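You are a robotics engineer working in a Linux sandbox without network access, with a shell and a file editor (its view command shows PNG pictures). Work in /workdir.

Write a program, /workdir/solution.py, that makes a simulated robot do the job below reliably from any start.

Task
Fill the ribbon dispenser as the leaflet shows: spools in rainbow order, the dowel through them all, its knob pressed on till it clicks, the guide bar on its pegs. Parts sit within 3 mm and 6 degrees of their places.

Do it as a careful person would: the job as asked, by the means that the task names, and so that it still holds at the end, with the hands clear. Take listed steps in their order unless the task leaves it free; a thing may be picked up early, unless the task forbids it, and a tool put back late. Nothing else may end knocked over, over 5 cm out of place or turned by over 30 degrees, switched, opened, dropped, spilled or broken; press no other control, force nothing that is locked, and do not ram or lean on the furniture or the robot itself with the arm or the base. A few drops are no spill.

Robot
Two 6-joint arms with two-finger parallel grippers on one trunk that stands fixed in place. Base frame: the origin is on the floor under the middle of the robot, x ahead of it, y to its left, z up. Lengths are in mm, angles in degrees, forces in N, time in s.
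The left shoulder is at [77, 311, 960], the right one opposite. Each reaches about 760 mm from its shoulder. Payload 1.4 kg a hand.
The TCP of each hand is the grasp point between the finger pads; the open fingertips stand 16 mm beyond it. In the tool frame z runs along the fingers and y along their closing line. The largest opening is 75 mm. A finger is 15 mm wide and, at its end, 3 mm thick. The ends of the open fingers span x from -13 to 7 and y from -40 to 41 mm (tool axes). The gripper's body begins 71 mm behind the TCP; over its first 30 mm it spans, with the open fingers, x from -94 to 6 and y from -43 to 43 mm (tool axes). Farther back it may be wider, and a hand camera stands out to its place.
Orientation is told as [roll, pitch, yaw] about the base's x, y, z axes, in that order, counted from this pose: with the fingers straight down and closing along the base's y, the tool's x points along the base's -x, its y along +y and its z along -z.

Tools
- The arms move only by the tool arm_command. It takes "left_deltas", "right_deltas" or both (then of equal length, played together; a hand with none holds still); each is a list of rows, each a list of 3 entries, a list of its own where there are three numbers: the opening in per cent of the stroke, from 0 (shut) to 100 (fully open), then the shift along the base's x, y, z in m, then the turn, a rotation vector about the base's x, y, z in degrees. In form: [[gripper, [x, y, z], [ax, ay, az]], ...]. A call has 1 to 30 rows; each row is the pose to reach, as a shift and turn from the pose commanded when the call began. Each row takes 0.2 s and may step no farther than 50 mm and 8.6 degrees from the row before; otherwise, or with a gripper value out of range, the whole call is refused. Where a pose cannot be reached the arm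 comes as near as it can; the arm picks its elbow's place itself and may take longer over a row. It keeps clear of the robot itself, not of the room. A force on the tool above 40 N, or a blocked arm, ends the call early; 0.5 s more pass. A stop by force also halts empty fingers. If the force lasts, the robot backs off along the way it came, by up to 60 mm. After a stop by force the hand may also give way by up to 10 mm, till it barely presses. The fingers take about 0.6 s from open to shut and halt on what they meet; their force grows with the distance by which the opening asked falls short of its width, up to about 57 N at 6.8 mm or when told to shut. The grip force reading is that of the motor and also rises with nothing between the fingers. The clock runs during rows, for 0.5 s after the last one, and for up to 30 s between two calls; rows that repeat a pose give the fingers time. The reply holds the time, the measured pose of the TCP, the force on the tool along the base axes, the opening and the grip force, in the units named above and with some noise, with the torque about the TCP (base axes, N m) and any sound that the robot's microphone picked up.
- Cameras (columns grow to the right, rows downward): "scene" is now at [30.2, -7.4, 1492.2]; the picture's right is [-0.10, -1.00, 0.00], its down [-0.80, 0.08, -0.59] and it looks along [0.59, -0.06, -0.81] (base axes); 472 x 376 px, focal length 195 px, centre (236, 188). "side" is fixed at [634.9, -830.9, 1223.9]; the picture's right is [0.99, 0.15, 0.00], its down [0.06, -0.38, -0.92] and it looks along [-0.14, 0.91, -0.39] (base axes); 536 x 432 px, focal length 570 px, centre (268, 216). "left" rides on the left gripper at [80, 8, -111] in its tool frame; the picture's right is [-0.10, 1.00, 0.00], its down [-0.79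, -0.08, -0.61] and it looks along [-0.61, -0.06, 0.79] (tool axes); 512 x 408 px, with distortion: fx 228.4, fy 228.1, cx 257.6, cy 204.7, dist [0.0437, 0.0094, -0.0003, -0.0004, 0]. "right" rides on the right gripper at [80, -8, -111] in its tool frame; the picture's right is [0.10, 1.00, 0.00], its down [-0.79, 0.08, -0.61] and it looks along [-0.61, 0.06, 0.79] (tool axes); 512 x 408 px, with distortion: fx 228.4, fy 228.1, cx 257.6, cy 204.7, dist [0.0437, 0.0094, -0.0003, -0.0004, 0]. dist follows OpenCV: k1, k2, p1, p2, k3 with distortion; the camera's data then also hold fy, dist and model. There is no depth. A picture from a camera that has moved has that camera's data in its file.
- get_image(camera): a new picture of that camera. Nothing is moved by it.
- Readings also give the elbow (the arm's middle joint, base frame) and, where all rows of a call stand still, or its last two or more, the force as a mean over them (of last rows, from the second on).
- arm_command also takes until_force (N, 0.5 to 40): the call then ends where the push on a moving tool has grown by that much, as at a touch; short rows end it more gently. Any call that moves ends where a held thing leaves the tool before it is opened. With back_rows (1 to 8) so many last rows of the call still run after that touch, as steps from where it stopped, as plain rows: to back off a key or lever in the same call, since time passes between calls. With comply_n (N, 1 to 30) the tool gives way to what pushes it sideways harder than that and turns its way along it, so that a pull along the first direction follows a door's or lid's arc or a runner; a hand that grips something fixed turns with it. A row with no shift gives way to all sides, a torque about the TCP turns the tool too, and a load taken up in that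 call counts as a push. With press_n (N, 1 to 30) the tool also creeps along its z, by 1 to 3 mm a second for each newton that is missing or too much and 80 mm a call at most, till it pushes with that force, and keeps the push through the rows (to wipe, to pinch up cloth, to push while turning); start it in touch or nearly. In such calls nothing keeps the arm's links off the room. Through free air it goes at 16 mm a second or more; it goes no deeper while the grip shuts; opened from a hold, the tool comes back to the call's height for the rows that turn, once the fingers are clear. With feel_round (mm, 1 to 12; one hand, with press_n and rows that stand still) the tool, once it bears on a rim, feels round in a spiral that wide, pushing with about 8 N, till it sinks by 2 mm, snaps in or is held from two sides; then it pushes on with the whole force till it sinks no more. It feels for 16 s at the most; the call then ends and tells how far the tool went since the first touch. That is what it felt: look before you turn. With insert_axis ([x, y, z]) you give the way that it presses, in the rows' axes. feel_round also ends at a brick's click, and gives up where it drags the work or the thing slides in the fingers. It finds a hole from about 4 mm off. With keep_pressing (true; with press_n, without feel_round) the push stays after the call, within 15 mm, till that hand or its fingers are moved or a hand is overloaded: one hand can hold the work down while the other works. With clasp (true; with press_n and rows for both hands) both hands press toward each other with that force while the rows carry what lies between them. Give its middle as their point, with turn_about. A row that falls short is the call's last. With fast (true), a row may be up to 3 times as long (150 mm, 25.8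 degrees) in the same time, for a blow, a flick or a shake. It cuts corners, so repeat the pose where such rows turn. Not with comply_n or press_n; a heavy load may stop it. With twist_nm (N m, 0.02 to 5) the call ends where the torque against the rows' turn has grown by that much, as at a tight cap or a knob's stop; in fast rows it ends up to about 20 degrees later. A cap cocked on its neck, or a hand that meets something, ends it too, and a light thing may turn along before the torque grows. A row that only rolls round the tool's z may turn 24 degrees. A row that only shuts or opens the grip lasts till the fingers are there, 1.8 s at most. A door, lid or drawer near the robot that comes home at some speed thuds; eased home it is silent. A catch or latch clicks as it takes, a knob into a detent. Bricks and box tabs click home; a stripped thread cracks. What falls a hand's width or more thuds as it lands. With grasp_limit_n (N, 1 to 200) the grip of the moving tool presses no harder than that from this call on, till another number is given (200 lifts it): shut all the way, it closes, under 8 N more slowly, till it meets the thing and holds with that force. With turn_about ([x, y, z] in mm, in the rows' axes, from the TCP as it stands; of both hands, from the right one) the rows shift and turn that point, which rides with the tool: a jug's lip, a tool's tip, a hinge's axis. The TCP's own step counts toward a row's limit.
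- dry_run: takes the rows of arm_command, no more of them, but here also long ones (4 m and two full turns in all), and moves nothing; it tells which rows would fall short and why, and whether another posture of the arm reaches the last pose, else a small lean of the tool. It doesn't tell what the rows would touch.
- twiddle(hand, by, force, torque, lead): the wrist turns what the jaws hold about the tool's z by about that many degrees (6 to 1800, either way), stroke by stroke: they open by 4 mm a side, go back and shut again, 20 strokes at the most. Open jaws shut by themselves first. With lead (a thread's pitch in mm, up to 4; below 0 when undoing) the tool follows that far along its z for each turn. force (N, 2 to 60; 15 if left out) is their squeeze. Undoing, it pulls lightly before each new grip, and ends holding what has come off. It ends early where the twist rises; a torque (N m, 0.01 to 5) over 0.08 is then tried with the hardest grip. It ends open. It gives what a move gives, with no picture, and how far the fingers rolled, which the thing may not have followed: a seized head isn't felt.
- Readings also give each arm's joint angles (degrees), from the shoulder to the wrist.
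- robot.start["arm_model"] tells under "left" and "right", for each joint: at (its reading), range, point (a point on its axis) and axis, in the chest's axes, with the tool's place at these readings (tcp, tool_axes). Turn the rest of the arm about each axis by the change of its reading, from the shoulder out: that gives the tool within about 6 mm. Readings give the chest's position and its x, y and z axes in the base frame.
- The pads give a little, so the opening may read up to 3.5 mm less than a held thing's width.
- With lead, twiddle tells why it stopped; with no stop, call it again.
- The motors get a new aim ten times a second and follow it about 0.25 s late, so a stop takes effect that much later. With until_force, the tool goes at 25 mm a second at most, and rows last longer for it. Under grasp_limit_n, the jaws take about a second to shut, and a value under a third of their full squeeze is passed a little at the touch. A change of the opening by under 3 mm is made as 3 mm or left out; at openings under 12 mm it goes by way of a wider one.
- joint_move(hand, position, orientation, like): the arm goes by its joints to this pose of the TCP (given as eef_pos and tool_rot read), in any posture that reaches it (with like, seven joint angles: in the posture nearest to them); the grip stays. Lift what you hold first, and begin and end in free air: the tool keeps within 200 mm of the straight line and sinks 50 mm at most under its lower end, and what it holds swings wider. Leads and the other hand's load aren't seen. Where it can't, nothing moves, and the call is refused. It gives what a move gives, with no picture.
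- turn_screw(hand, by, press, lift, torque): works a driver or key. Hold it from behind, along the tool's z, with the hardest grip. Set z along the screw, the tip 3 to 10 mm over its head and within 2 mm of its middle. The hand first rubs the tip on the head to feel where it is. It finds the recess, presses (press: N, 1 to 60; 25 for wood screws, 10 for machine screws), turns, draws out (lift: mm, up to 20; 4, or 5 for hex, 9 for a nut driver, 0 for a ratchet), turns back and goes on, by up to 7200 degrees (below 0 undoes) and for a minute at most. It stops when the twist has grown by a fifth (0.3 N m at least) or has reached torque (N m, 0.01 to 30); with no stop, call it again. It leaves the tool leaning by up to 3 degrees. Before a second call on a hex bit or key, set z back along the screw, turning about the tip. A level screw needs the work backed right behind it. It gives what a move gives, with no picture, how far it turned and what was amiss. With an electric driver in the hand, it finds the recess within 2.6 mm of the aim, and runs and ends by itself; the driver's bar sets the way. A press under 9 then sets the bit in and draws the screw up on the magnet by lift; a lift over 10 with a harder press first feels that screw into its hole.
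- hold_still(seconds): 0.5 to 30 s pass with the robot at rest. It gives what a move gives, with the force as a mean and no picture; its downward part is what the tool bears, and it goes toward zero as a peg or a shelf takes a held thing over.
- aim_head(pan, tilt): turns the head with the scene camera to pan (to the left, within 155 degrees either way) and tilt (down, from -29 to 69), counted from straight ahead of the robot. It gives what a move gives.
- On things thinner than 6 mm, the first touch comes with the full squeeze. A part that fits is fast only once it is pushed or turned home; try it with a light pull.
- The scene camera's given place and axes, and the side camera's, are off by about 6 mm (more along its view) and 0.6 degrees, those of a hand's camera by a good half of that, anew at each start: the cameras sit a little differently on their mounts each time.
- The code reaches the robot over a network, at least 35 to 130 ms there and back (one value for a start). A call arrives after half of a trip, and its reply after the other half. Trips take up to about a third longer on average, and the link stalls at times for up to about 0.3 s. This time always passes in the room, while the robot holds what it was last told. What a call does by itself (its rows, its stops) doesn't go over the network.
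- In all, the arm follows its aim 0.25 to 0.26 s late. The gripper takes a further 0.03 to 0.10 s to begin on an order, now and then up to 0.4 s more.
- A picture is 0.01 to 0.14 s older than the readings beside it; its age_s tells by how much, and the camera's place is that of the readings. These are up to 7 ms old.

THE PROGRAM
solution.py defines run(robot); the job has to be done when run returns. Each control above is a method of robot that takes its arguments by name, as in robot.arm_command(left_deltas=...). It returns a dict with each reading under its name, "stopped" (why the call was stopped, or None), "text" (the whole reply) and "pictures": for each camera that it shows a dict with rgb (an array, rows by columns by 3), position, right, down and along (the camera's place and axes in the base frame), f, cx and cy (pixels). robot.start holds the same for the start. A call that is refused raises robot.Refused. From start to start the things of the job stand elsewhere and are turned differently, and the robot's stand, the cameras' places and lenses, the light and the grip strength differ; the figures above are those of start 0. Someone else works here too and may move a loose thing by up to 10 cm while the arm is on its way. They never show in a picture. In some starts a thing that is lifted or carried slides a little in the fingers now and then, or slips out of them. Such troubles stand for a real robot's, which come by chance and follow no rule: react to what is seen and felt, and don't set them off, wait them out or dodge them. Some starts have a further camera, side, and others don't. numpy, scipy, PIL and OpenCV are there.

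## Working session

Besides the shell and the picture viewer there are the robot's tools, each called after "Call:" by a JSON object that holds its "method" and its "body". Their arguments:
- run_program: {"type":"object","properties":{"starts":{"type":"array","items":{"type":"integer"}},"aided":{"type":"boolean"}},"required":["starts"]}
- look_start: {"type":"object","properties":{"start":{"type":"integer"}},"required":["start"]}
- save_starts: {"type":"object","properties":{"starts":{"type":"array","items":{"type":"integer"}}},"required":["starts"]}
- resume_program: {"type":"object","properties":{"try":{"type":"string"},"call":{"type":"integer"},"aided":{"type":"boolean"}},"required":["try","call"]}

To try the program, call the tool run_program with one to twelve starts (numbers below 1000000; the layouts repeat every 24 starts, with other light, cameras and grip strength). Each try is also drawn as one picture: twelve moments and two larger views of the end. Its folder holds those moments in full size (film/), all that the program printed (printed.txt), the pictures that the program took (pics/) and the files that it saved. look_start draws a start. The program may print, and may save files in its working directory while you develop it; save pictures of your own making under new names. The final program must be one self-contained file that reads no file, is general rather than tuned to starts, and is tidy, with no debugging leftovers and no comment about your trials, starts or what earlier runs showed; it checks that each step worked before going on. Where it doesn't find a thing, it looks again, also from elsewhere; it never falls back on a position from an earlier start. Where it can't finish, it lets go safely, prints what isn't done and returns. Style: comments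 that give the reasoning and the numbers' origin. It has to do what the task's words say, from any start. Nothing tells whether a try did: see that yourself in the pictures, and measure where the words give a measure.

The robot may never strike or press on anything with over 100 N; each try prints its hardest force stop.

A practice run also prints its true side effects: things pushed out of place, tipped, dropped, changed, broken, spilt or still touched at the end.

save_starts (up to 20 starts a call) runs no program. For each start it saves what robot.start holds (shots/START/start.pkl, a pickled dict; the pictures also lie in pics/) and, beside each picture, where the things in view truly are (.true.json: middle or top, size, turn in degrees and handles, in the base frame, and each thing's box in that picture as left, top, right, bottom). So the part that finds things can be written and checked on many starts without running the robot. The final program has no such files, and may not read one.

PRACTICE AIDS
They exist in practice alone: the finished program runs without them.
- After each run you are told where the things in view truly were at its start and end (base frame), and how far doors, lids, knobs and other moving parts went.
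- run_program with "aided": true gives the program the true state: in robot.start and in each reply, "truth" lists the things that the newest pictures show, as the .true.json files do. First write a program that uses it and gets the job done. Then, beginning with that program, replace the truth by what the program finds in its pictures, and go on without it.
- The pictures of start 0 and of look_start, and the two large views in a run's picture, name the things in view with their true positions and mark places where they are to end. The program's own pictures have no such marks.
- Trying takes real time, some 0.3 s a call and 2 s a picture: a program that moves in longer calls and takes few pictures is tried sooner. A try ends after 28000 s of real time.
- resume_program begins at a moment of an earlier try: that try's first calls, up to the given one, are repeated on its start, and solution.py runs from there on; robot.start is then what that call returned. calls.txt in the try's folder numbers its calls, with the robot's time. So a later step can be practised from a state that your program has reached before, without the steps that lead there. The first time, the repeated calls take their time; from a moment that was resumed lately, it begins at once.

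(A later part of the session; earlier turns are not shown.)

```bash
cd /workdir && head -c 29000 s/i_job.py
```

```text
# ------------------------------------------------------------------------------------------ job

STEPS = [*RAINBOW, 'dowel', 'knob', 'bar']
# How far the dowel is from home when its tip meets the near end plate, and when the shoulder behind
# the tip meets the near and the far one. The knob meets the tip 12 mm from home, the bar its pegs 10.7.
TIP_MEETS, SHOULDER_MEETS = 196, (184, 10)
SINK = 0.5  # the dowel's play in the end plates' holes


class Job(Hands):
    """The leaflet's steps."""

    def off_home(self, name):
        """How many mm and degrees a part is from its place in the cradle."""
        place = inv(HOMES[name]) @ self.world.between('cradle', name)
        tilt = angle(place[:3, 0] * (1 if name in ('dowel', 'knob') else np.sign(place[0, 0])), X)
        return norm(place[:3, 3]), max(tilt, angle(place[:3, 2], Z) if name == 'bar' else 0)

    def in_place(self, name):
        """A spool that isn't down in its slot lies on a divider, which is 19 mm higher. A bar that isn't
        on its pegs lies 10 mm higher, or at least as far aside."""
        world = self.world
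        if name == 'knob':
            return world.carrier(name) == 'cradle'
        if name not in world.parts or world.misses[name] or world.carrier(name) in SIDE:
            return False
        if name == 'bar' and (world.between('cradle', name) - HOMES[name])[2, 3] > 2.5:
            return False
        return (np.array(self.off_home(name)) < {'spool': (6, 9), 'dowel': (2.5, 4), 'bar': (5, 4)}[kind(name)]).all()

    def seating(self, hand, turning=0):
        """The rating and the best of the load's like poses in the cradle, for the way in which it is held."""
        ratings, seats = self.planner.settings(hand, self.world.load(hand), self.planner.present_grasp(hand), [OTHER[hand]], 2, turning)
        return ratings[0], seats[0]

    def seat_for(self, hand, turning=0):
        rating, seat = self.seating(hand, turning)
        if rating == -np.inf:
            raise Failed(f'the {self.world.load(hand)} can not be put in as it is held')
        return seat

    def empty_hands(self, but=None):
        """A dowel that is well into the cradle is left there."""
        for hand in SIDE:
            if self.world.load(hand) not in (None, but):
                (self.leave_dowel if self.world.load(hand) == 'dowel' and self.engagement(hand) > 120 else self.set_down)(hand)

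    def pick(self, name, putters=tuple(SIDE)):
        """Gets a part into a hand that can put it in, by way of the table if need be. Returns the hand."""
        self.empty_hands(name)
        for _ in range(3):
            hand = self.world.carrier(name)
            if hand not in SIDE:
                hand = self.fetch(name, putters)
            if hand in putters and self.seating(hand)[0] > -np.inf:
                return hand
            self.set_down(hand, putters)
        raise Failed(f'no grasp serves to put the {name} in')

    def carrying(self, hand, place):
        """The tool's pose that brings its load to a pose in the cradle's frame."""
        return self.world.pose('cradle') @ place @ self.world.between(self.world.load(hand), hand)

    def doubt_in_cradle(self, name, point):
        """The covariance of a part's point along the cradle's axes."""
        world, axes = self.world, self.world.between('cradle', name)[:3, :3]
        return axes @ world.doubt(lambda x: inv(world.pose('cradle', x)) @ world.pose(name, x) @ shift(point)) @ axes.T

    def least_sure(self, name, point):
        """The direction across the dowel's line, in the cradle's axes, along which a part's point is least sure."""
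        return np.r_[0, np.linalg.eigh(self.doubt_in_cradle(name, point)[1:, 1:])[1][:, -1]]

    def watch(self, eye, name, point, on_part, on_cradle, busy, anew=False):
        """The idle hand looks at a fit, across the direction in which a point of the part is least sure, or
        anew, across its last line of sight. It stays where it is if that will do, and goes elsewhere if the
        picture tells nothing. Where it has no good view, the busy hand's own camera helps out."""
        world = self.world
        spreads, axes = np.linalg.eigh(self.doubt_in_cradle(name, point))
        axis, weight = axes[:, -1], np.clip(2 * np.sqrt(spreads[-1]) - 0.8, 0, 1.5)
        if anew:
            axis, weight = unit((apply(inv(world.pose('cradle')), world.camera(eye)[:3, 3]) - BORE) * [0, 1, 1]), 2.5
        axis = world.pose('cradle')[:3, :3] @ axis
        groups = [apply(world.pose(name), on_part), apply(world.pose('cradle'), on_cradle)]
        for staying in (0.45, -0.5, -1):
            def liking(q, rays):
                way = norm(q - world.q[eye])
                return staying * (way < 1 + 20 * (staying < 0)) - way / 800 - weight * (rays @ axis) ** 2

            q, worth = self.viewpoint(eye, groups, 190, liking, busy)
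            self.travel(eye, q)
            seen = [self.study(self.rig.picture(hand), ('cradle', name)) for hand in [eye, OTHER[eye]][:1 + (worth < 0.3)]]
            if 'cradle' in set.union(*seen):
                return
        self.confirm('cradle', False)

    # The spools.

    def lay_spool(self, name):
        world, hand = self.world, self.pick(name)
        seat = self.seat_for(hand)
        # On the way down it keeps to the middle between the end plate and its neighbours.
        slot = seat[0, 3]
        walls = [-PLATE[0] - 11.1, PLATE[0] + 11.1] + [HOMES[spool][0, 3] for spool in RAINBOW if self.in_place(spool)]
        aside = sum(min([34] + [side * (wall - slot) for wall in walls if side * (wall - slot) > 0]) * side for side in (-1, 1)) / 2

        def goal(x=aside, z=BORE[2] + 64):
            return self.carrying(hand, moved(seat, [x, 0, z - seat[2, 3]]))

        self.approach(hand, 'cradle', goal)
        seat = self.seat_for(hand, 0.01)  # now that the grip has been seen
        if norm(turn_of(inv(world.tool(hand)) @ goal())) > 20:
            self.come(hand, goal())
        self.slide(hand, goal(aside, BORE[2] + 25))
        self.look(hand, 'cradle', name)
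        if abs(aside) > 1:
            self.slide(hand, goal(0, BORE[2] + 24))
        # Held up more than 13 mm short, it rides on a divider. Lower down it is in its slot, wedged by a
        # degree or two of tilt, and drops home when it is let go.
        for stroke in (5, 8, 0):
            self.slide(hand, goal(0, seat[2, 3]), 8, 30)
            height = world.between('cradle', name)[2, 3]
            if height < BORE[2] + 13:
                break
            if not stroke:
                raise Failed(f'the {name} spool did not go down into its slot')
            self.rub(hand, goal(0, height), 0 * X, -0.5 * Z, stroke * X, (0, 0))
        world.put(name, 'cradle', moved(world.pose(name), (HOMES[name] - world.between('cradle', name))[2, 3] * Z), spread(2, 4))
        world.nudge('cradle', 1, 0.5)
        self.let_go(hand, world.opening[hand] + 7)
        self.confirm(name, self.look(hand, name))

    # The dowel.

    def dowel_out(self):
        """How far the dowel still has to go."""
        return self.world.between('cradle', 'dowel')[0, 3] - HOMES['dowel'][0, 3]

    def pin_dowel(self):
        """The holes that the dowel has entered leave it only so much play."""
        world, out = self.world, self.dowel_out()
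        for x, entered in zip((87, -87), SHOULDER_MEETS):
            def in_hole(state):
                return shift(-BORE) @ inv(world.pose('cradle', state)) @ world.pose('dowel', state) @ shift((x - 102 - out) * X)

            if out < entered + 9:
                world.pin(in_hole, [1000] + [0.5 if out < entered - 2 else 1.2] * 2)

    def watch_dowel(self, hand, seat, to, anew=False):
        """Looks at the dowel from where the idle hand won't be in the way till it is `to` from home.
        Returns how far out it is."""
        world, out = self.world, self.dowel_out()
        outside = np.outer([1, 0.8, 0.4], -np.clip(out + 5, 14, 204) * X) + 5 * seat[2, :3]
        busy = [world.readings_for(hand, self.carrying(hand, moved(seat, at * X))) for at in (out, to)]
        tops = [[87, 11, 68], [30, 11, 65], [-20, 11, 65]]
        self.watch(OTHER[hand], 'dowel', DOWEL_TIP * X * (out > TIP_MEETS - 3), outside, tops, busy, anew)
        self.pin_dowel()
        return self.dowel_out()

    def start_dowel(self, hand):
        """Puts the tip into the near end plate, where it has 1.5 mm of play all round. If a plain poke misses,
        the fit is looked at from elsewhere, and the tip feels for the hole with less than slides the cradle."""
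        world, seat, tip = self.world, self.seat_for(hand), DOWEL_TIP * X

        def goal(out, up=0):
            return self.carrying(hand, moved(seat, [out, 0, up]))

        self.look(hand, 'dowel')
        self.come(hand, goal(230, 30))
        self.look(hand, 'dowel')
        self.watch_dowel(hand, seat, 200)
        for tried in range(4):
            self.slide(hand, goal(TIP_MEETS + 10), 12, 12)
            for looks in range(3):
                self.look(hand, 'dowel')
                self.watch_dowel(hand, seat, 170, tried > 0 and looks == 0)
                if np.trace(self.doubt_in_cradle('dowel', tip)[1:, 1:]) < 0.9 ** 2:
                    break
            self.slide(hand, goal(TIP_MEETS + 5), 4)
            if tried:
                stroke = apply(turn(90 * (tried - 1) * X), 7 * self.least_sure('dowel', tip))
                self.rub(hand, goal(TIP_MEETS), tip, -0.5 * X, stroke, (0, 1.8, -1.8))
            else:
                self.trim(hand, goal(TIP_MEETS + 5), apply(world.between(hand, 'dowel'), [tip]), 1.5)
            self.slide(hand, goal(TIP_MEETS - 7), 3, 15)
            world.add_doubt('cradle', spread([3, 1.5, 0], [0, 0, 1.5]))
            if self.watch_dowel(hand, seat, 130) < TIP_MEETS - 3:
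                return
            world.add_doubt('dowel', spread(0.5, 1))
        raise Failed('the tip did not find the hole')

    def work_in(self, hand, catch, centring):
        """Works the dowel's square shoulder past the edge that it meets at `catch`. The cradle slides at under 1 N,
        so a plain push would only shove it. A sway that dies away leaves the cradle in line with the dowel;
        then a slow nod under a light push finds the height."""
        before, grip = (catch + 2.5 - self.dowel_out()) * X, self.world.between('dowel', hand)[:3, 3]
        sways = [(2, row(before, (-1) ** i * sway * Z)) for i, sway in enumerate(np.arange(2.4, 0.7, -0.2))] * centring
        nod = [(count, row(before - by * X, tilt * Y, -0.5 * X)) for count, by, tilt in ((4, 2.5, -1.2), (11, 4, 1.2), (11, 5.5, -1.2), (3, 7, 0))]
        rows, start = course(row(), [(2, row(before)), *sways, (2, row(before)), *nod]), self.world.tool(hand)
        for part in np.split(rows, [-29]):
            self.feel(hand, start, grip, part)

    def push_dowel(self, hand, end):
        """Pushes it in by stages till it is `end` from home. After each stage a look tells whether the
        dowel went in or took the cradle along."""
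        world, (near, far) = self.world, SHOULDER_MEETS
        seat = HOMES['dowel'] @ turn(twist_of(world.between('cradle', 'dowel'))[3] * X)
        for to, catch in ((near - 6, near), (125, None), (75, None), (26, None), (far + 5, None), (far - 6, far), (0, None)):
            to = max(to, end)
            for tried in itertools.count():
                before = self.dowel_out()
                if before < to + (4.5 if to else 1.5):
                    break
                if tried == (4 if catch else 2):
                    if self.engagement(hand) > 120:  # a new grip is free of the twist that may jam it
                        self.leave_dowel(hand)
                    raise Failed(f'the dowel is stuck {before:.0f} mm short')
                if catch or tried:
                    self.work_in(hand, catch or before, bool(catch))
                else:
                    self.slide(hand, self.carrying(hand, moved(seat, (to or -1) * X)), min(2 + (before - to) / 8, 8), 15)
                world.add_doubt('cradle', spread([2 + (before - to) / 5, 1.5, 0], [0, 0, 1.5]))
                self.watch_dowel(hand, seat, max(to - 60, 0))

    def leave_dowel(self, hand):
        """Let go, it sinks by its play in the holes."""
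        world, out = self.world, self.dowel_out()
        world.put('dowel', 'cradle', world.pose('cradle') @ moved(HOMES['dowel'], [out, 0, -SINK]), spread([1.5, 0.3, 0.3], 0.15 if out < 9 else 1))
        self.let_go(hand, world.opening[hand] + 10)
        self.look(hand, 'dowel')

    def take_head(self, hands, then, push=0):
        """Grips the head of the dowel that lies in the cradle, fit for some motions or a push. Returns the hand."""
        world, grasps, options = self.world, GRASPS['dowel'][0], []
        for hand in hands:
            ratings, poses = self.planner.takings(hand, 'dowel', grasps, [OTHER[hand]] * (not push), then, -push * world.pose('cradle')[:3, 0])
            ratings = ratings - grasps.costs
            options.append((ratings.max(), hand, poses[ratings.argmax()]))
        rating, hand, grasp = max(options, key=lambda option: option[0])
        if rating == -np.inf:
            raise Failed("no grasp for the dowel's head")
        if not push:
            self.park(OTHER[hand])
        self.close_on(hand, 'dowel', grasps.width, grasp)
        self.hold(hand, 'dowel')
        world.nudge('cradle', 1.5, 1.5)
        self.look(hand, 'cradle')
        self.pin_dowel()
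        return hand

    def thread_dowel(self, name):
        """Goes on from wherever the dowel is. Where the fingers that brought it would meet the end plate,
        it is left sticking out, and the next round takes it by its head."""
        world, hand = self.world, self.world.carrier(name)
        if hand == 'cradle':
            self.empty_hands()
            self.locate(name)
            hand = self.take_head(SIDE, [(shift(-self.dowel_out() * world.pose('cradle')[:3, 0]), [])])
        elif hand not in SIDE or not self.engagement(hand) or self.dowel_out() > TIP_MEETS - 3:
            hand = self.pick(name)
            self.start_dowel(hand)
        short = self.planner.shortfall(self.planner.present_grasp(hand))[0]
        self.push_dowel(hand, max(short, 26) if short > 3 else 0)
        self.leave_dowel(hand)

    def swing(self, target):
        """Slides the cradle over the table to a pose, by the dowel's head."""
        world = self.world
        self.empty_hands()
        way = arc(world.pose('cradle'), target, 8)
        if self.planner.bar_in_way(way):
            self.set_down(self.fetch('bar', SIDE), SIDE, way)
        hand = self.take_head(SIDE, [(T @ inv(way[0]), ['cradle']) for T in way[[3, 7]]])
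        held = world.between('cradle', hand)
        try:
            # The joints trail by 7 mm under the drag; the hand then goes back to where the cradle has got to.
            self.go(hand, paced(hand, self.path_through(hand, arc(world.pose('cradle'), target, 20) @ held), 8, 2.5), 30)
            self.rig.relax(hand)
        finally:
            T = world.tool(hand) @ inv(held)
            world.put('cradle', 'table', turn(turn_of(T) * Z, [*T[:2, 3], TABLE_Z]), spread([3, 3, 0.05], [0.02, 0.02, 3]))
            self.room.admit('cradle')
            self.look(hand, 'cradle')
            self.leave_dowel(hand)
        self.confirm('cradle', self.inspect('cradle'))

    # The knob.

    def knob_out(self, hand):
        """How far the knob still has to go; more than 4 mm aside, it has slipped past the tip.
        Each hand sees how its part stands to the cradle."""
        self.look(hand, 'knob', 'cradle')
        self.look(OTHER[hand], 'cradle')
        off = self.world.between('dowel', 'knob')[:3, 3] + 204 * X
        return abs(off[0]) + 2 * max(norm(off[1:]) - 4, 0)

    def squeeze(self, hand, force):
        """Both hands push toward each other and ease off again. That takes one call, since an arm that still
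        presses hard at a call's end counts as blocked."""
        count, push = int(force / 2) + 2, row(push=force * X)
        self.feel_through(hand, self.world.tool(hand), 10 * X, [(count, push), (2, push), (count // 2 + 1, row())])

    def clicked(self):
        return 'snap' in self.rig.heard or 'click' in self.rig.heard

    def slip_knob_on(self, hand, goal):
        """Once on the tip the knob goes to within 7 mm of home under 3 N and a wobble; off it, it stays 12 mm out."""
        world, phases = self.world, np.arange(16) * np.pi / 4
        wobble = course(row(3 * X, push=1.5 * X), [(16, row(6 * X, push=3 * X)), (3, row(6 * X))])
        wobble[:16, 4:6] = np.linspace(3, 1, 16)[:, None] * np.c_[np.cos(phases), np.sin(phases)]
        for aside in (0, 0, 2.5, -2.5, 4.5, -4.5):
            self.slide(hand, goal(18), 4, 15)
            self.look(hand, 'knob', 'cradle')
            self.pin_dowel()
            touching = goal(12, 0, aside)
            self.hook(hand, touching, 10 * X, 1.2 * X, -Z)
            self.feel(hand, touching, 10 * X, wobble)
            world.nudge('cradle', 1, 0.5)
            if self.knob_out(hand) < 8.5:
                return
            world.nudge('knob', 1, 2)
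        raise Failed('the knob did not find the tip')

    def press_knob(self, name):
        """One hand holds the dowel's head, which would else slide out, and the other presses."""
        world = self.world
        hand, place = self.planner.pressing()
        if not np.allclose(place, world.pose('cradle')):
            self.swing(place)
        if self.dowel_out() > 3.5:
            self.fit('dowel')
        other, seat = OTHER[hand], self.seat_for(self.pick(name, [hand]))

        def goal(out, up=0, aside=0):
            return self.carrying(hand, moved(seat, [-out, aside, up - SINK]))

        self.approach(hand, 'cradle', lambda: goal(40, 25))
        self.slide(hand, goal(26))
        self.look(hand, name)
        for _ in range(3):
            self.watch(other, name, 10 * X, [12 * X, 7 * X + 11 * seat[2, :3]], [[-102, 11, 41], [-87, 11, 68], [-30, 11, 65]], [])
            if (doubt := np.sqrt(np.trace(self.doubt_in_cradle(name, 10 * X)))) < 0.7:
                break
        if doubt > 2:
            raise Failed('it can not be seen how the knob is held')
        self.take_head([other], [], PRESS)
        try:
            self.look(hand, name)
            self.rig.heard = ''
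            self.slip_knob_on(hand, goal)
            for force in (PRESS, 1.25 * PRESS, 1.5 * PRESS):
                if not self.clicked():
                    self.squeeze(hand, force)
            if not self.clicked() and self.knob_out(hand) > 3:
                raise Failed('the knob does not go home')
            world.put(name, 'cradle', world.pose('cradle') @ HOMES[name], spread(1.5, 2))
            self.let_go(hand, 32)
        finally:
            self.withdraw(hand)
            world.nudge('cradle', 2, 1)
            self.look(other, 'cradle')
            self.leave_dowel(other)

    # The bar.

    def hang_bar(self, hand, touching):
        """Its top tilts away from the spools. A rocking that dies away then works both holes down."""
        rocking = [(2, row(-(3 + i / 2) * Z, (-1) ** i * (1 - i / 10) * np.array([3, 0.7, 0.7]), -1.5 * Z)) for i in range(8)]
        self.hook(hand, touching, -10 * Z, -1.2 * Z, Y)
        self.feel(hand, touching, -10 * Z, course(row(2 * (Y - Z), push=-1.5 * Z), rocking + [(3, row(-6 * Z))]))

    def set_bar(self, name):
        world, hand = self.world, self.pick(name)
        seat, holes = self.seat_for(hand), np.array([[-70, 0, 0], [70, 0, 0]])

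        def goal(up, aside=0):
            return self.carrying(hand, moved(seat, [aside, 0, up]))

        def height():
            self.watch(OTHER[hand], name, holes[0], [[x, 0, 10] for x in (-80, -50, 50, 80)], [[x, 11, 68] for x in (-87, 0, 87)],
                       [world.readings_for(hand, goal(0))])
            return (world.between('cradle', name) - HOMES[name])[2, 3]

        self.approach(hand, 'cradle', lambda: goal(60))
        self.slide(hand, goal(16))
        for _ in range(3):
            self.look(hand, name)
            height()
            if np.trace(self.doubt_in_cradle(name, holes[0])) < 0.6 ** 2:
                break
        for aside in (0, 0, 2.5, -2.5, 4, -4):
            self.slide(hand, goal(15), 3, 15)
            self.look(hand, name)
            self.hang_bar(hand, goal(10.7, aside))
            world.nudge('cradle', 2, 1)
            self.look(hand, name)
            if height() < 8:
                break
        else:
            raise Failed('the bar did not find its pegs')
        self.slide(hand, goal(-2), 2, 15)
        world.put(name, 'cradle', world.pose(name), spread(1.5, 2))
        world.nudge('cradle', 2, 1)
        self.let_go(hand, 24)
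        self.confirm(name, self.look(hand, name))

    # The whole.

    def stand_back(self):
        for hand in [*SIDE] * 2:
            with contextlib.suppress(Failed):
                if not self.world.load(hand):
                    self.park(hand)

    def persist(self, what, step, done, rounds=8):
        """Repeats a step till it has worked. Each round starts from what is known then, and from the third on
        with the empty hands out of the way. A grip that has failed twice is given up for a new one."""
        for tried in range(rounds):
            if done():
                return
            if tried > 1:
                self.stand_back()
            try:
                self.locate('cradle')
                if tried and tried % 2 == 0:
                    self.empty_hands()
                step()
            except Failed as why:
                print(f'{what}: {why}')
        if not done():
            raise Failed(f'{what}: given up')

    def fit(self, name):
        def step():
            self.locate(name)
            if not self.in_place(name):
                {'spool': self.lay_spool, 'dowel': self.thread_dowel, 'knob': self.press_knob, 'bar': self.set_bar}[kind(name)](name)

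        self.persist(name, step, lambda: self.in_place(name))
        if name in RAINBOW:
            self.world.put(name, 'cradle', self.world.pose('cradle') @ HOMES[name], spread([0.6, 0.3, 0.3], 1.5))

    def review(self, names):
        """Looks at the parts till each has been seen or missed."""
        while names:
            if not self.inspect(names[len(names) // 2]):
                self.world.misses[names[len(names) // 2]] = 1
            names = [name for name in names if name not in self.seen and not self.world.misses[name]]

    def near(self, place):
        """Whether the cradle is well within the 50 mm and 30 degrees that a thing may end from its place."""
        off = twist_of(inv(place) @ self.world.pose('cradle'))
        return norm(off[:3]) < 35 and norm(off[3:]) < 20

    def begin(self):
        for picture in list(self.rig.pictures.values()):
            self.study(picture)
        self.persist('the parts', lambda: self.search(list(SHAPES)), lambda: all(map(self.world.knows, SHAPES)))

    def fill(self):
        """The dowel will lock the spools in, so they are looked over once more when all six are laid."""
        for name in RAINBOW:
            self.fit(name)
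        with contextlib.suppress(Failed):
            self.review(RAINBOW)
        for name in RAINBOW:
            self.fit(name)

    def close(self):
        stood = self.world.pose('cradle')
        self.fit('dowel')
        self.fit('knob')
        try:
            self.persist('moving the cradle back', lambda: self.swing(stood), lambda: self.near(stood), 3)
        except Failed as why:
            print(why)
        self.fit('bar')

    def retire(self):
        """Puts down what is still held and takes both hands away."""
        for _ in range(2):
            with contextlib.suppress(Failed):
                self.empty_hands()
        for hand in SIDE:
            with contextlib.suppress(Failed):
                if self.world.load(hand):
                    self.lower(hand)
        self.stand_back()

    def report(self):
        undone = [name for name in STEPS if not self.in_place(name)]
        if 'knob' not in undone and not self.clicked():
            undone.append('knob (it is on, but no click was heard)')
        print('Not done: ' + ', '.join(undone) if undone else 'The dispenser is filled.')
```

```bash
cd /workdir && tail -c +29001 s/i_job.py; cat s/z_run.py; cat s/e_rig.py; cat x/dev.py x/all3.py lg.sh
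```

```text
def run(robot):
    job = Job(robot)
    try:
        job.begin()
        job.fill()
        job.close()
    except Failed as why:
        print(why)
    finally:
        job.retire()
    job.report()
# ------------------------------------------------------------------------------------------ rig

# Each kind of part's weight (N), from how far it pulls the arm down, and its centre of mass.
WEIGHTS = {'spool': (0.25, (0, 0, 0)), 'dowel': (0.15, (-60, 0, 0)), 'knob': (0.07, (0, 0, 0)), 'bar': (0.3, (0, 0, 0))}


class Rig:
    """The robot's calls. Paths are given as joint readings; every reply goes into the world."""

    def __init__(self, robot):
        self.robot, self.reply = robot, robot.start
        self.aim = {hand: self.reading(hand) for hand in SIDE}  # the commanded pose, which no reply tells
        self.adrift = dict.fromkeys(SIDE, 0)  # after a stop the aim is a guess, till so many free moves have told it
        self.grip = {hand: STROKE for hand in SIDE}
        self.heard = ''
        self.world = World(self.aim)
        self.pictures = {hand: Picture(hand, robot.start['pictures'][hand]) for hand in SIDE}

    def reading(self, hand):
        rotation = Rotation.from_euler('xyz', self.reply[hand + '_tool_rot'], degrees=True).as_matrix()
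        return pose(rotation, self.reply[hand + '_eef_pos']) @ FINGERS_DOWN

    def force(self, hand):
        return np.array(self.reply.get(hand + '_mean force', self.reply[hand + '_wrist_force']))

    def effort(self, hand, q, point, force):
        """How far the joints' commands have to lie beyond q for a force at a point of the tool's frame."""
        true = q + self.world.joint_errors(hand, q, 0, self.world.x)
        return torques(hand, links(hand, true), apply(tool_at(hand, true), point), force[..., None, :]) / STIFFNESS

    def bearing(self, hand, q):
        """The commands that hold the joints at q against the weight of the load."""
        name = self.world.load(hand)
        if not name:
            return q
        weight, centre = WEIGHTS[kind(name)]
        return q + self.effort(hand, q, apply(self.world.between(hand, name), centre), weight * Z)

    def ways(self, hand, path):
        """Which way each joint goes at each row; a turn back by less than a quarter degree counts in part."""
        steps = np.diff(path, axis=0, prepend=[self.world.q[hand]]) / 0.12
        return np.array(list(itertools.accumulate(steps, lambda way, step: np.clip(way + step, -1, 1), initial=self.world.way[hand]))[1:])

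    def send(self, aims, ways):
        """One call. For each hand that takes part: a stack of poses, and the way its joints go last."""
        count, rows = max(map(len, aims.values())), {}
        for hand, poses in aims.items():
            poses = poses[np.minimum(np.arange(count), len(poses) - 1)]
            shifts, spins = (poses - self.aim[hand])[:, :3, 3] / 1000, turn_of(poses @ inv(self.aim[hand]))
            rows[hand + '_deltas'] = [[100 * self.grip[hand] / STROKE, a.tolist(), b.tolist()] for a, b in zip(shifts, spins)]
        try:
            self.reply = self.robot.arm_command(**rows)
        except self.robot.Refused as refusal:
            raise Failed(f'a move was refused: {refusal}') from None
        for hand in SIDE:
            self.world.arm_moved(hand, joints_at(hand, self.reading(hand)), ways.get(hand, self.world.way[hand]))
            self.world.opening[hand] = self.reply[hand + '_opening']
        self.heard += self.reply.get('heard', '')
        self.aim.update({hand: poses[-1] for hand, poses in aims.items()})
        # A row that falls short ends the call like a stop, but is told under a key of its own.
        return self.reply['stopped'] or next((why for key, why in self.reply.items() if 'out of reach' in key), None)

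    def command(self, aims, ways):
        """Returns why the call was stopped, if it was. The arms then get a second to come to rest."""
        stopped = self.send(aims, ways)
        if stopped:
            self.send({hand: self.aim[hand][None].repeat(5, 0) for hand in aims}, {})
            for hand in aims:
                self.guess_aim(hand)
                self.adrift[hand] = 3
        return stopped

    def guess_aim(self, hand):
        """Right to a millimetre after a move through free air, and to some ten after a stop."""
        self.aim[hand] = tool_at(hand, self.bearing(hand, self.world.q[hand]) + LAG * self.world.way[hand])

    def follow(self, hand, path):
        """Leads a hand along a path. Returns why it was stopped, if it was."""
        while len(path):
            # A call has 30 rows at most, and beyond a quarter turn their rotation vectors spread apart.
            within = np.cumprod(norm(turn_of(inv(self.aim[hand]) @ tool_at(hand, path[:29]))) < 90).sum()
            part, path = np.split(path, [max(within, 1)])
            ways = self.ways(hand, part)
            commands = tool_at(hand, self.bearing(hand, part) + LAG * ways)
            before = self.world.q[hand]
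            stopped = self.command({hand: commands[[*range(len(part)), -1]]}, {hand: ways[-1]})
            if stopped:
                return stopped
            if self.adrift[hand] and norm(self.world.q[hand] - before) > 5:
                self.guess_aim(hand)
                self.adrift[hand] -= 1
        return None

    def shake(self, hand, q):
        """A shiver that dies away leaves each joint in the middle of its friction's dead band."""
        swings = np.outer([1, -0.9, 0.8, -0.7, 0.6, -0.5, 0.45, -0.4, 0.35, -0.3, 0.2, -0.1, 0, 0], [0.6, 0.8, -1.2, 1, 0.8, 0.8])
        return self.command({hand: tool_at(hand, self.bearing(hand, q) + swings[2:])}, {hand: np.zeros(6)})

    def press(self, pushes):
        """For each hand: a short path, a point of the tool's frame, and the force that it is to push with at each
        row. The soft joints need the command some 5 mm further on for each newton, and turned by a degree."""
        aims, ways = {}, {}
        for hand, (path, point, forces) in pushes.items():
            way = self.ways(hand, path)
            aims[hand], ways[hand] = tool_at(hand, self.bearing(hand, path) + LAG * way + self.effort(hand, path, point, forces)), way[-1]
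        self.command(aims, ways)

    def relax(self, hand):
        """Takes the command back to where the arm is, so that it presses no more."""
        start = joints_at(hand, self.aim[hand])
        path = paced(hand, np.linspace(start, self.bearing(hand, self.world.q[hand]), 20), 25, 4)
        self.command({hand: tool_at(hand, path)}, {hand: np.zeros(6)})
        self.adrift[hand] = 3

    def set_grip(self, hand, opening):
        self.grip[hand] = min(opening, STROKE)
        self.command({hand: self.aim[hand][None]}, {})
        return self.world.opening[hand]

    def picture(self, hand):
        self.pictures[hand] = Picture(hand, self.robot.get_image(camera=hand)['pictures'][hand])
        return self.pictures[hand]


import pickle,time,traceback,os,zlib,base64
np.set_printoptions(precision=2,suppress=True,linewidth=190)
NAMES={'dispenser cradle':'cradle','guide bar':'bar','end knob':'knob','spool dowel':'dowel',**{c+' satin spool':c for c in RAINBOW}}
class Logged:
    def __init__(s,robot):
        s.r=robot; s.start=robot.start; s.Refused=robot.Refused; s.log=[]; s.n=0; s.clock=0; s.truth={}
    def __getattr__(s,n):
        def f(**kw):
            r=getattr(s.r,n)(**kw); s.n+=1; s.clock=r.get('clock',s.clock)
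            s.truth.update({NAMES[t['name']]:t for t in r.get('truth',[]) if t['name'] in NAMES})
            s.log.append((s.n,n,kw,{k:v for k,v in r.items() if k!='pictures'})); 
            odd=[l for l in r['text'].split('\n') if l.strip() and not l.startswith(('clock','left','right','chest','head pan'))]
            odd=[l for l in odd if not l.startswith('stops so far')]+[l for l in r['text'].split('\n') if 'out of reach' in l]
            if n=='arm_command' and odd: note('  REPLY',odd)
            return r
        return f
LOG=[]; LOOKS=[]; STATE={}; T0=time.time()
def note(*a):
    R=STATE['robot']; LOG.append('%3d %5.0fs '%(R.n,R.clock)+' '.join(str(x) for x in a))
def world_state(w): return copy.deepcopy({k:v for k,v in vars(w).items()})
def job_state():
    job=STATE.get('job')
    return copy.deepcopy({'rig':{k:getattr(job.rig,k) for k in('aim','adrift','grip')},'job':{k:v for k,v in vars(job).items() if k not in('world','rig','room','planner')}}) if job else {}
def checkpoint(job,tag):
    st={'world':world_state(job.world),'room':{k:v for k,v in vars(job.room).items() if k!='world'},'rig':{k:v for k,v in vars(job.rig).items() if k not in('world','robot','pictures','reply')},
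        'job':{k:v for k,v in vars(job).items() if k not in('world','rig','room','planner')},'n':STATE['robot'].n}
    pickle.dump(st,open(f'cp_{tag}.pkl','wb')); note('CHECKPOINT',tag)
def restore(robot,st):
    job=Job.__new__(Job); w=World.__new__(World); vars(w).update(st['world'])
    job.world=w; job.rig=Rig.__new__(Rig); vars(job.rig).update(st['rig'],world=w,robot=robot,pictures={},reply=robot.start)
    job.room=Room.__new__(Room); vars(job.room).update(st['room'],world=w); job.planner=Planner(job.room); vars(job).update(st['job']); robot.n=st['n']
    return job
_study=World.study; _accept=World.accept; ACC=[]
def accept(w,hand,name,s):
    ACC.append('%s %.2f/%d%s'%(name[:3],s.share,s.count,'' if (k:=w.learn(hand,name,s)[2])<15 else ' !%.0f'%k)); _accept(w,hand,name,s)
def study(w,p,wanted=()):
    ACC.clear(); raw=p.rgb.astype(np.uint8); t=time.time(); before=world_state(w); seen=_study(w,p,wanted)
    note('look#%d'%len(LOOKS),p.hand[0],wanted or '',', '.join(ACC),*['MISS '+n for n in wanted if n not in seen],*['m:%s%d'%(n,k) for n,k in w.misses.items() if k],'(%.1fs)'%(time.time()-t))
    LOOKS.append(dict(hand=p.hand,png=cv2.imencode('.png',raw)[1],matrix=p.matrix,dist=p.dist,before=before,after=world_state(w),wanted=wanted,truth=dict(STATE['robot'].truth),n=STATE['robot'].n,**job_state())); return seen
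World.study=study; World.accept=accept
def traced(cls,name,after=None):
    f=getattr(cls,name)
    def g(s,*a,**k):
        if not after: note(name,*[x for x in a if isinstance(x,(str,int,float,list))])
        r=f(s,*a,**k)
        if after: note(name,*after(s,r,*a,**k))
        return r
    setattr(cls,name,g)
def terr(w,hand,T):
    e=twist_of(inv(T)@w.tool(hand)); return [hand[0],'err',(T[:3,:3]@e[:3]).round(1),'%.1f°'%norm(e[3:])]
for n in 'search inspect approach close_on let_go fetch park set_down swing take_head squeeze'.split(): traced(Job,n)
traced(Job,'slide',lambda s,r,hand,T,*a,**k: terr(s.world,hand,T)+['F',s.rig.force(hand)])
traced(Rig,'shake',lambda s,r,hand,q,*a,**k: [hand[0],'dq',(s.world.q[hand]-q).round(2),(tool_at(hand,s.world.q[hand])-tool_at(hand,q))[:3,3].round(1)])
traced(Rig,'set_grip',lambda s,r,hand,o,**k: [hand[0],o,'->',r])
traced(Job,'seat_for',lambda s,r,hand,*a: [name:=s.world.load(hand),'held',twist_of(s.world.between(hand,name))[:3].round(1),'axis',s.world.between(hand,name)[:3,0].round(2),'seat',r[:3,3].round(0)])
_print=print
def print(*a): _print(*a); note('PRINT',*a)
def run(robot):
    robot=Logged(robot); STATE['robot']=robot; job=None
    try:
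        job=restore(robot,pickle.loads(zlib.decompress(base64.b85decode(RESUME)))) if RESUME else Job(robot)
        STATE['job']=job; experiment(job,robot)
    except Exception: print(traceback.format_exc())
    finally:
        if job: checkpoint(job,'end')
        open('log.txt','w').write('\n'.join(LOG)+'\n'); pickle.dump(LOOKS,open('looks.pkl','wb')); pickle.dump(robot.log,open('log.pkl','wb')); pickle.dump(MOVES,open('moves.pkl','wb'))
        _print('real %.0fs, %d looks, %d calls'%(time.time()-T0,len(LOOKS),robot.n))
MOVES=[]; _command=Rig.command
def command(s,aims,ways,**k):
    r=_command(s,aims,ways,**k); w=s.world
    for h in ways:
        MOVES.append(dict(n=STATE['robot'].n,hand=h,cmd=joints_at(h,aims[h][-1]),rows=len(aims[h]),way=ways[h],q=w.q[h].copy(),load=w.load(h),held=w.between(h,w.load(h)) if w.load(h) else None,path=joints_at(h,aims[h])))
    return r
Rig.command=command
def loadstate(s,hand):
    w=s.world; n=w.load(hand); D=w.between('cradle',n); t=STATE['robot'].truth; out=[n,'at',(apply(D,DOWEL_TIP*X*(n=='dowel'))-HOMES[n][:3,3]+206*X*(n=='dowel')).round(1)]
    if n in t and 'cradle' in t:
        C=turn(t['cradle']['yaw']*Z,[*t['cradle']['centre'][:2],740]); out+=['TRUE',(apply(inv(C),t[n]['centre'])-HOMES[n][:3,3]+(98*X if n=='dowel' else 0)).round(1)]
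    return out
traced(Job,'knob_out',lambda s,r,hand: ['%.1f'%r,*loadstate(s,hand)])
traced(Job,'hook',lambda s,r,hand,*a,**k: [hand[0],*loadstate(s,hand)])
traced(Job,'hang_bar',lambda s,r,hand,*a,**k: [hand[0],*loadstate(s,hand)])
traced(Job,'work_in',lambda s,r,hand,*a,**k: [hand[0],*loadstate(s,hand)])
traced(Job,'rub',lambda s,r,hand,T,p,push,stroke,asides: [hand[0],'stroke',stroke.round(1),asides,*loadstate(s,hand)])
def fitstate(job,r,eye,name,point,*a):
    w=job.world; D=w.between('cradle',name); t=STATE['robot'].truth; out=[name,'out %.1f'%(D[0,3]-HOMES[name][0,3]),'org',(D[:3,3]-HOMES[name][:3,3])[1:].round(1),'tip',(apply(D,point)-HOMES[name][:3,3])[1:].round(1),'sd',np.sqrt(np.diag(job.doubt_in_cradle(name,point))).round(2),'cradle',w.pose('cradle')[:2,3].round(1)]
    if name in t and 'cradle' in t:
        C=turn(t['cradle']['yaw']*Z,[*t['cradle']['centre'][:2],740]); out+=['TRUE',(apply(inv(C),t[name]['centre'])-HOMES[name][:3,3]+(98*X if name=='dowel' else 0)).round(1)]
    return out
traced(Job,'watch',fitstate)
traced(Job,'viewpoint',lambda s,r,hand,pts,*a,**k: [hand[0],'worth %.2f'%r[1],'moves %.0f'%norm(r[0]-s.world.q[hand]),'eye',(apply(s.world.tool(hand,q=r[0]),LENS[hand][:3,3])-np.vstack(pts).mean(0))@s.world.pose('cradle')[:3,:3] if 'cradle' in s.world.parts else ''])
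def experiment(job,robot):
    w=job.world
    try:
        if not RESUME: job.begin()
        if w.carrier('dowel')=='table' and not os.environ.get('DONE'): job.fill(); checkpoint(job,'spools')
        job.close()
    except Failed as why: print(why)
    finally: job.retire()
    job.report()
_fit=Job.fit
def fit(s,n):
    was=s.in_place(n); _fit(s,n)
    if not was and n not in RAINBOW: checkpoint(s,n); print(n,np.round(s.off_home(n),1),'at %.0fs'%STATE['robot'].clock)
Job.fit=fit
#!/bin/bash
# lg.sh RUN from to [width] : the log's lines of those calls
awk -v a=$2 -v b=$3 '$1+0>=a && $1+0<=b && $2 ~ /s$/' runs/$1/log.txt | grep -av "hardest press of base, trunk or arm so far: [0-9]* N'\]$" | grep -av "search \|viewpoint" | sed -E 's/ +/ /g; s/ \([0-9.]+s\)//; s/\[ /[/g; s/(red|ora|yel|gre|blu|pur) [0-9.]+\/[0-9]+( ![0-9]+)?,? ?//g' | cut -c1-${4:-170}
```

```bash
cd /workdir && ./lg.sh 020_start1 60 130 200 | head -120; ls runs/020_start1 | head -30; cat v.py
```

```text
 61 222s look#24 l ('knob',) kno 1.00/16
 62 224s slide l err [-0.5 -0.1 -0.2] 0.2° F [0.1 0.6 0.2]
 63 224s look#25 l ('knob',) kno 1.00/15
 64 227s slide l err [-1. 0.5 -0. ] 0.2° F [-0.6 -0.3 0.7]
 65 228s set_grip l 0 -> 20.8
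 66 230s set_down left
 67 230s look#26 l ('knob',) kno 1.00/18
 67 230s park right
 69 247s look#27 l ('knob',) cra 0.92/215, kno 0.94/18
 70 250s slide l err [1.1 -0.6 0.9] 0.1° F [-0.4 0.4 -0.8]
 71 252s slide l err [-0.4 -0.8 -0.7] 0.1° F [0.8 0.7 -0.7]
 71 252s let_go left 28.8
 72 252s set_grip l 28.8 -> 28.9
 74 255s look#28 l ('knob',) cra 0.86/214, kno 1.00/16
 74 255s fetch knob
 74 255s inspect knob
 76 258s look#29 l ('knob',) cra 0.98/57, kno 1.00/17
 76 258s knob fits [1.0, 0.6, 0.39, 0.37, 0.42, 0.47, 0.31, 0.34, 0.35, 0.4, 0.35, 0.35, 0.38, 0.25, 0.39, 0.3, 0.34, 0.43, 0.26, 0.25]
 76 258s examine_knob knob table at [579. 297. 750.] x [-0. -0. -1.] z [1. -0. -0.] TRUE [579.0, 312.0, 750.0] 21.0 [22.0, 22.0, 20.0]
 76 258s park right
 76 258s close_on left knob 22
 76 258s approach left knob
 78 266s look#30 l ('knob',) cra 0.87/183 !20, kno 1.00/16
 79 269s slide l err [-0.5 0.3 0.6] 0.2° F [-0.4 0.3 0.7]
 80 269s look#31 l ('knob',) cra 0.86/168, kno 1.00/18
 83 273s let_go left 44
 84 274s set_grip l 44 -> 43.7
 85 276s PRINT knob: the left hand was held up 9 mm short
 85 276s park left
 87 281s park right
 87 281s park left
 87 281s park right
 87 281s fetch knob
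 87 281s inspect knob
 90 287s look#32 l ('knob',) cra 0.81/124, bar 0.97/38, kno 1.00/20
 90 287s knob fits [1.0, 0.6, 0.32, 0.38, 0.42, 0.42, 0.38, 0.33, 0.43, 0.38, 0.42, 0.38, 0.39, 0.4, 0.39, 0.43, 0.3, 0.33, 0.3, 0.43]
 90 287s examine_knob knob table at [578. 298. 750.] x [0. -0. -1.] z [1. 0. 0.] TRUE [579.0, 312.0, 750.0] 21.0 [22.0, 22.0, 20.0]
 90 287s park right
 90 287s close_on left knob 22
 90 287s approach left knob
 94 307s look#33 l ('knob',) cra 0.91/154, kno 1.00/14
 95 310s slide l err [-0.6 0.6 -1.5] 0.3° F [0. 0.3 0.6]
 96 310s look#34 l ('knob',) cra 0.89/142, kno 1.00/15
 99 314s let_go left 44
100 314s set_grip l 44 -> 43.7
101 317s PRINT knob: the left hand was held up 10 mm short
101 317s park left
103 322s park right
103 322s park left
103 322s park right
103 322s fetch knob
103 322s inspect knob
106 327s look#35 l ('knob',) cra 0.86/277, bar 0.96/27, kno 1.00/17
106 327s knob fits [1.0, 0.61, 0.33, 0.52, 0.4, 0.35, 0.31, 0.4, 0.37, 0.41, 0.3, 0.42, 0.34, 0.43, 0.38, 0.31, 0.43, 0.3, 0.52, 0.38]
106 327s examine_knob knob table at [578. 298. 750.] x [0. -0. -1.] z [1. 0. 0.] TRUE [579.0, 312.0, 750.0] 21.0 [22.0, 22.0, 20.0]
106 327s park right
106 327s close_on left knob 22
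106 327s approach left knob
110 343s look#36 l ('knob',) cra 0.90/144, kno 1.00/14
111 346s slide l err [-1.4 0.3 -1.6] 0.4° F [-0.4 -0.1 0.3]
112 346s look#37 l ('knob',) cra 0.90/134, kno 1.00/16
115 350s let_go left 44
116 351s set_grip l 44 -> 43.7
117 353s PRINT knob: the left hand was held up 10 mm short
117 353s park left
119 358s park right
119 358s park left
119 358s park right
119 358s fetch knob
119 358s inspect knob
121 363s look#38 l ('knob',) kno 1.00/22
121 363s knob fits [1.0, 0.6, 0.43, 0.37, 0.43, 0.41, 0.38, 0.29, 0.31, 0.3, 0.35, 0.29, 0.33, 0.39, 0.27, 0.39, 0.41, 0.32, 0.4, 0.38]
121 363s examine_knob knob table at [579. 298. 750.] x [-0. -0. -1.] z [1. -0. -0.] TRUE [579.0, 312.0, 750.0] 21.0 [22.0, 22.0, 20.0]
121 363s park right
121 363s close_on left knob 22
121 363s approach left knob
123 370s look#39 l ('knob',) cra 0.84/178, kno 1.00/16
124 372s slide l err [1.7 1.3 -1.1] 0.2° F [0.2 0.7 0. ]
125 372s look#40 l ('knob',) cra 0.84/160, kno 1.00/17
128 376s let_go left 44
129 377s set_grip l 44 -> 43.7
130 379s PRINT knob: the left hand was held up 12 mm short
130 379s PRINT TEST knob knob: given up
130 379s park left
calls.txt
cp_end.pkl
film
film.png
log.pkl
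log.txt
looks.pkl
moves.pkl
pics
printed.txt
solution.py
"""v.py run look,look,... [cols] [scale] : overlays of the logged looks"""
from core import *
def looks(run): return pickle.load(open(glob.glob(f'runs/{run}*/looks.pkl')[0],'rb'))
def load(L,when='after'):
    w=World.__new__(World); vars(w).update(copy.deepcopy(L[when]))
    p=Picture(L['hand'],dict(rgb=cv2.imdecode(L['png'],1),f=1,cx=0,cy=0)); p.matrix,p.dist=L['matrix'],L['dist']
    return w,p
def overlay(L,S=2,when='after'):
    w,p=load(L,when); w.develop(p); return draw(w,p,S,False)
if __name__=='__main__':
    LL=looks(sys.argv[1]); ims=[]
    for k in sys.argv[2].split(','):
        raw=k.endswith('r'); k=int(k.rstrip('r'))
        im=cv2.resize(cv2.imdecode(LL[k]['png'],1)[...,::-1],None,fx=2,fy=2,interpolation=cv2.INTER_CUBIC) if raw else overlay(LL[k])
        if len(sys.argv)>5:
            x,y,s=map(int,sys.argv[5].split(',')); im=cv2.resize(im[2*y:2*y+int(1.6*s),2*x:2*x+2*s],(1024,816),interpolation=cv2.INTER_CUBIC)
        im=np.ascontiguousarray(im); cv2.putText(im,str(k),(8,36),0,1.2,(0,255,255),2); ims.append(im)
    mont(ims,'pics/g.png',int(sys.argv[3]) if len(sys.argv)>3 else 2,float(sys.argv[4]) if len(sys.argv)>4 else 1.5)
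```

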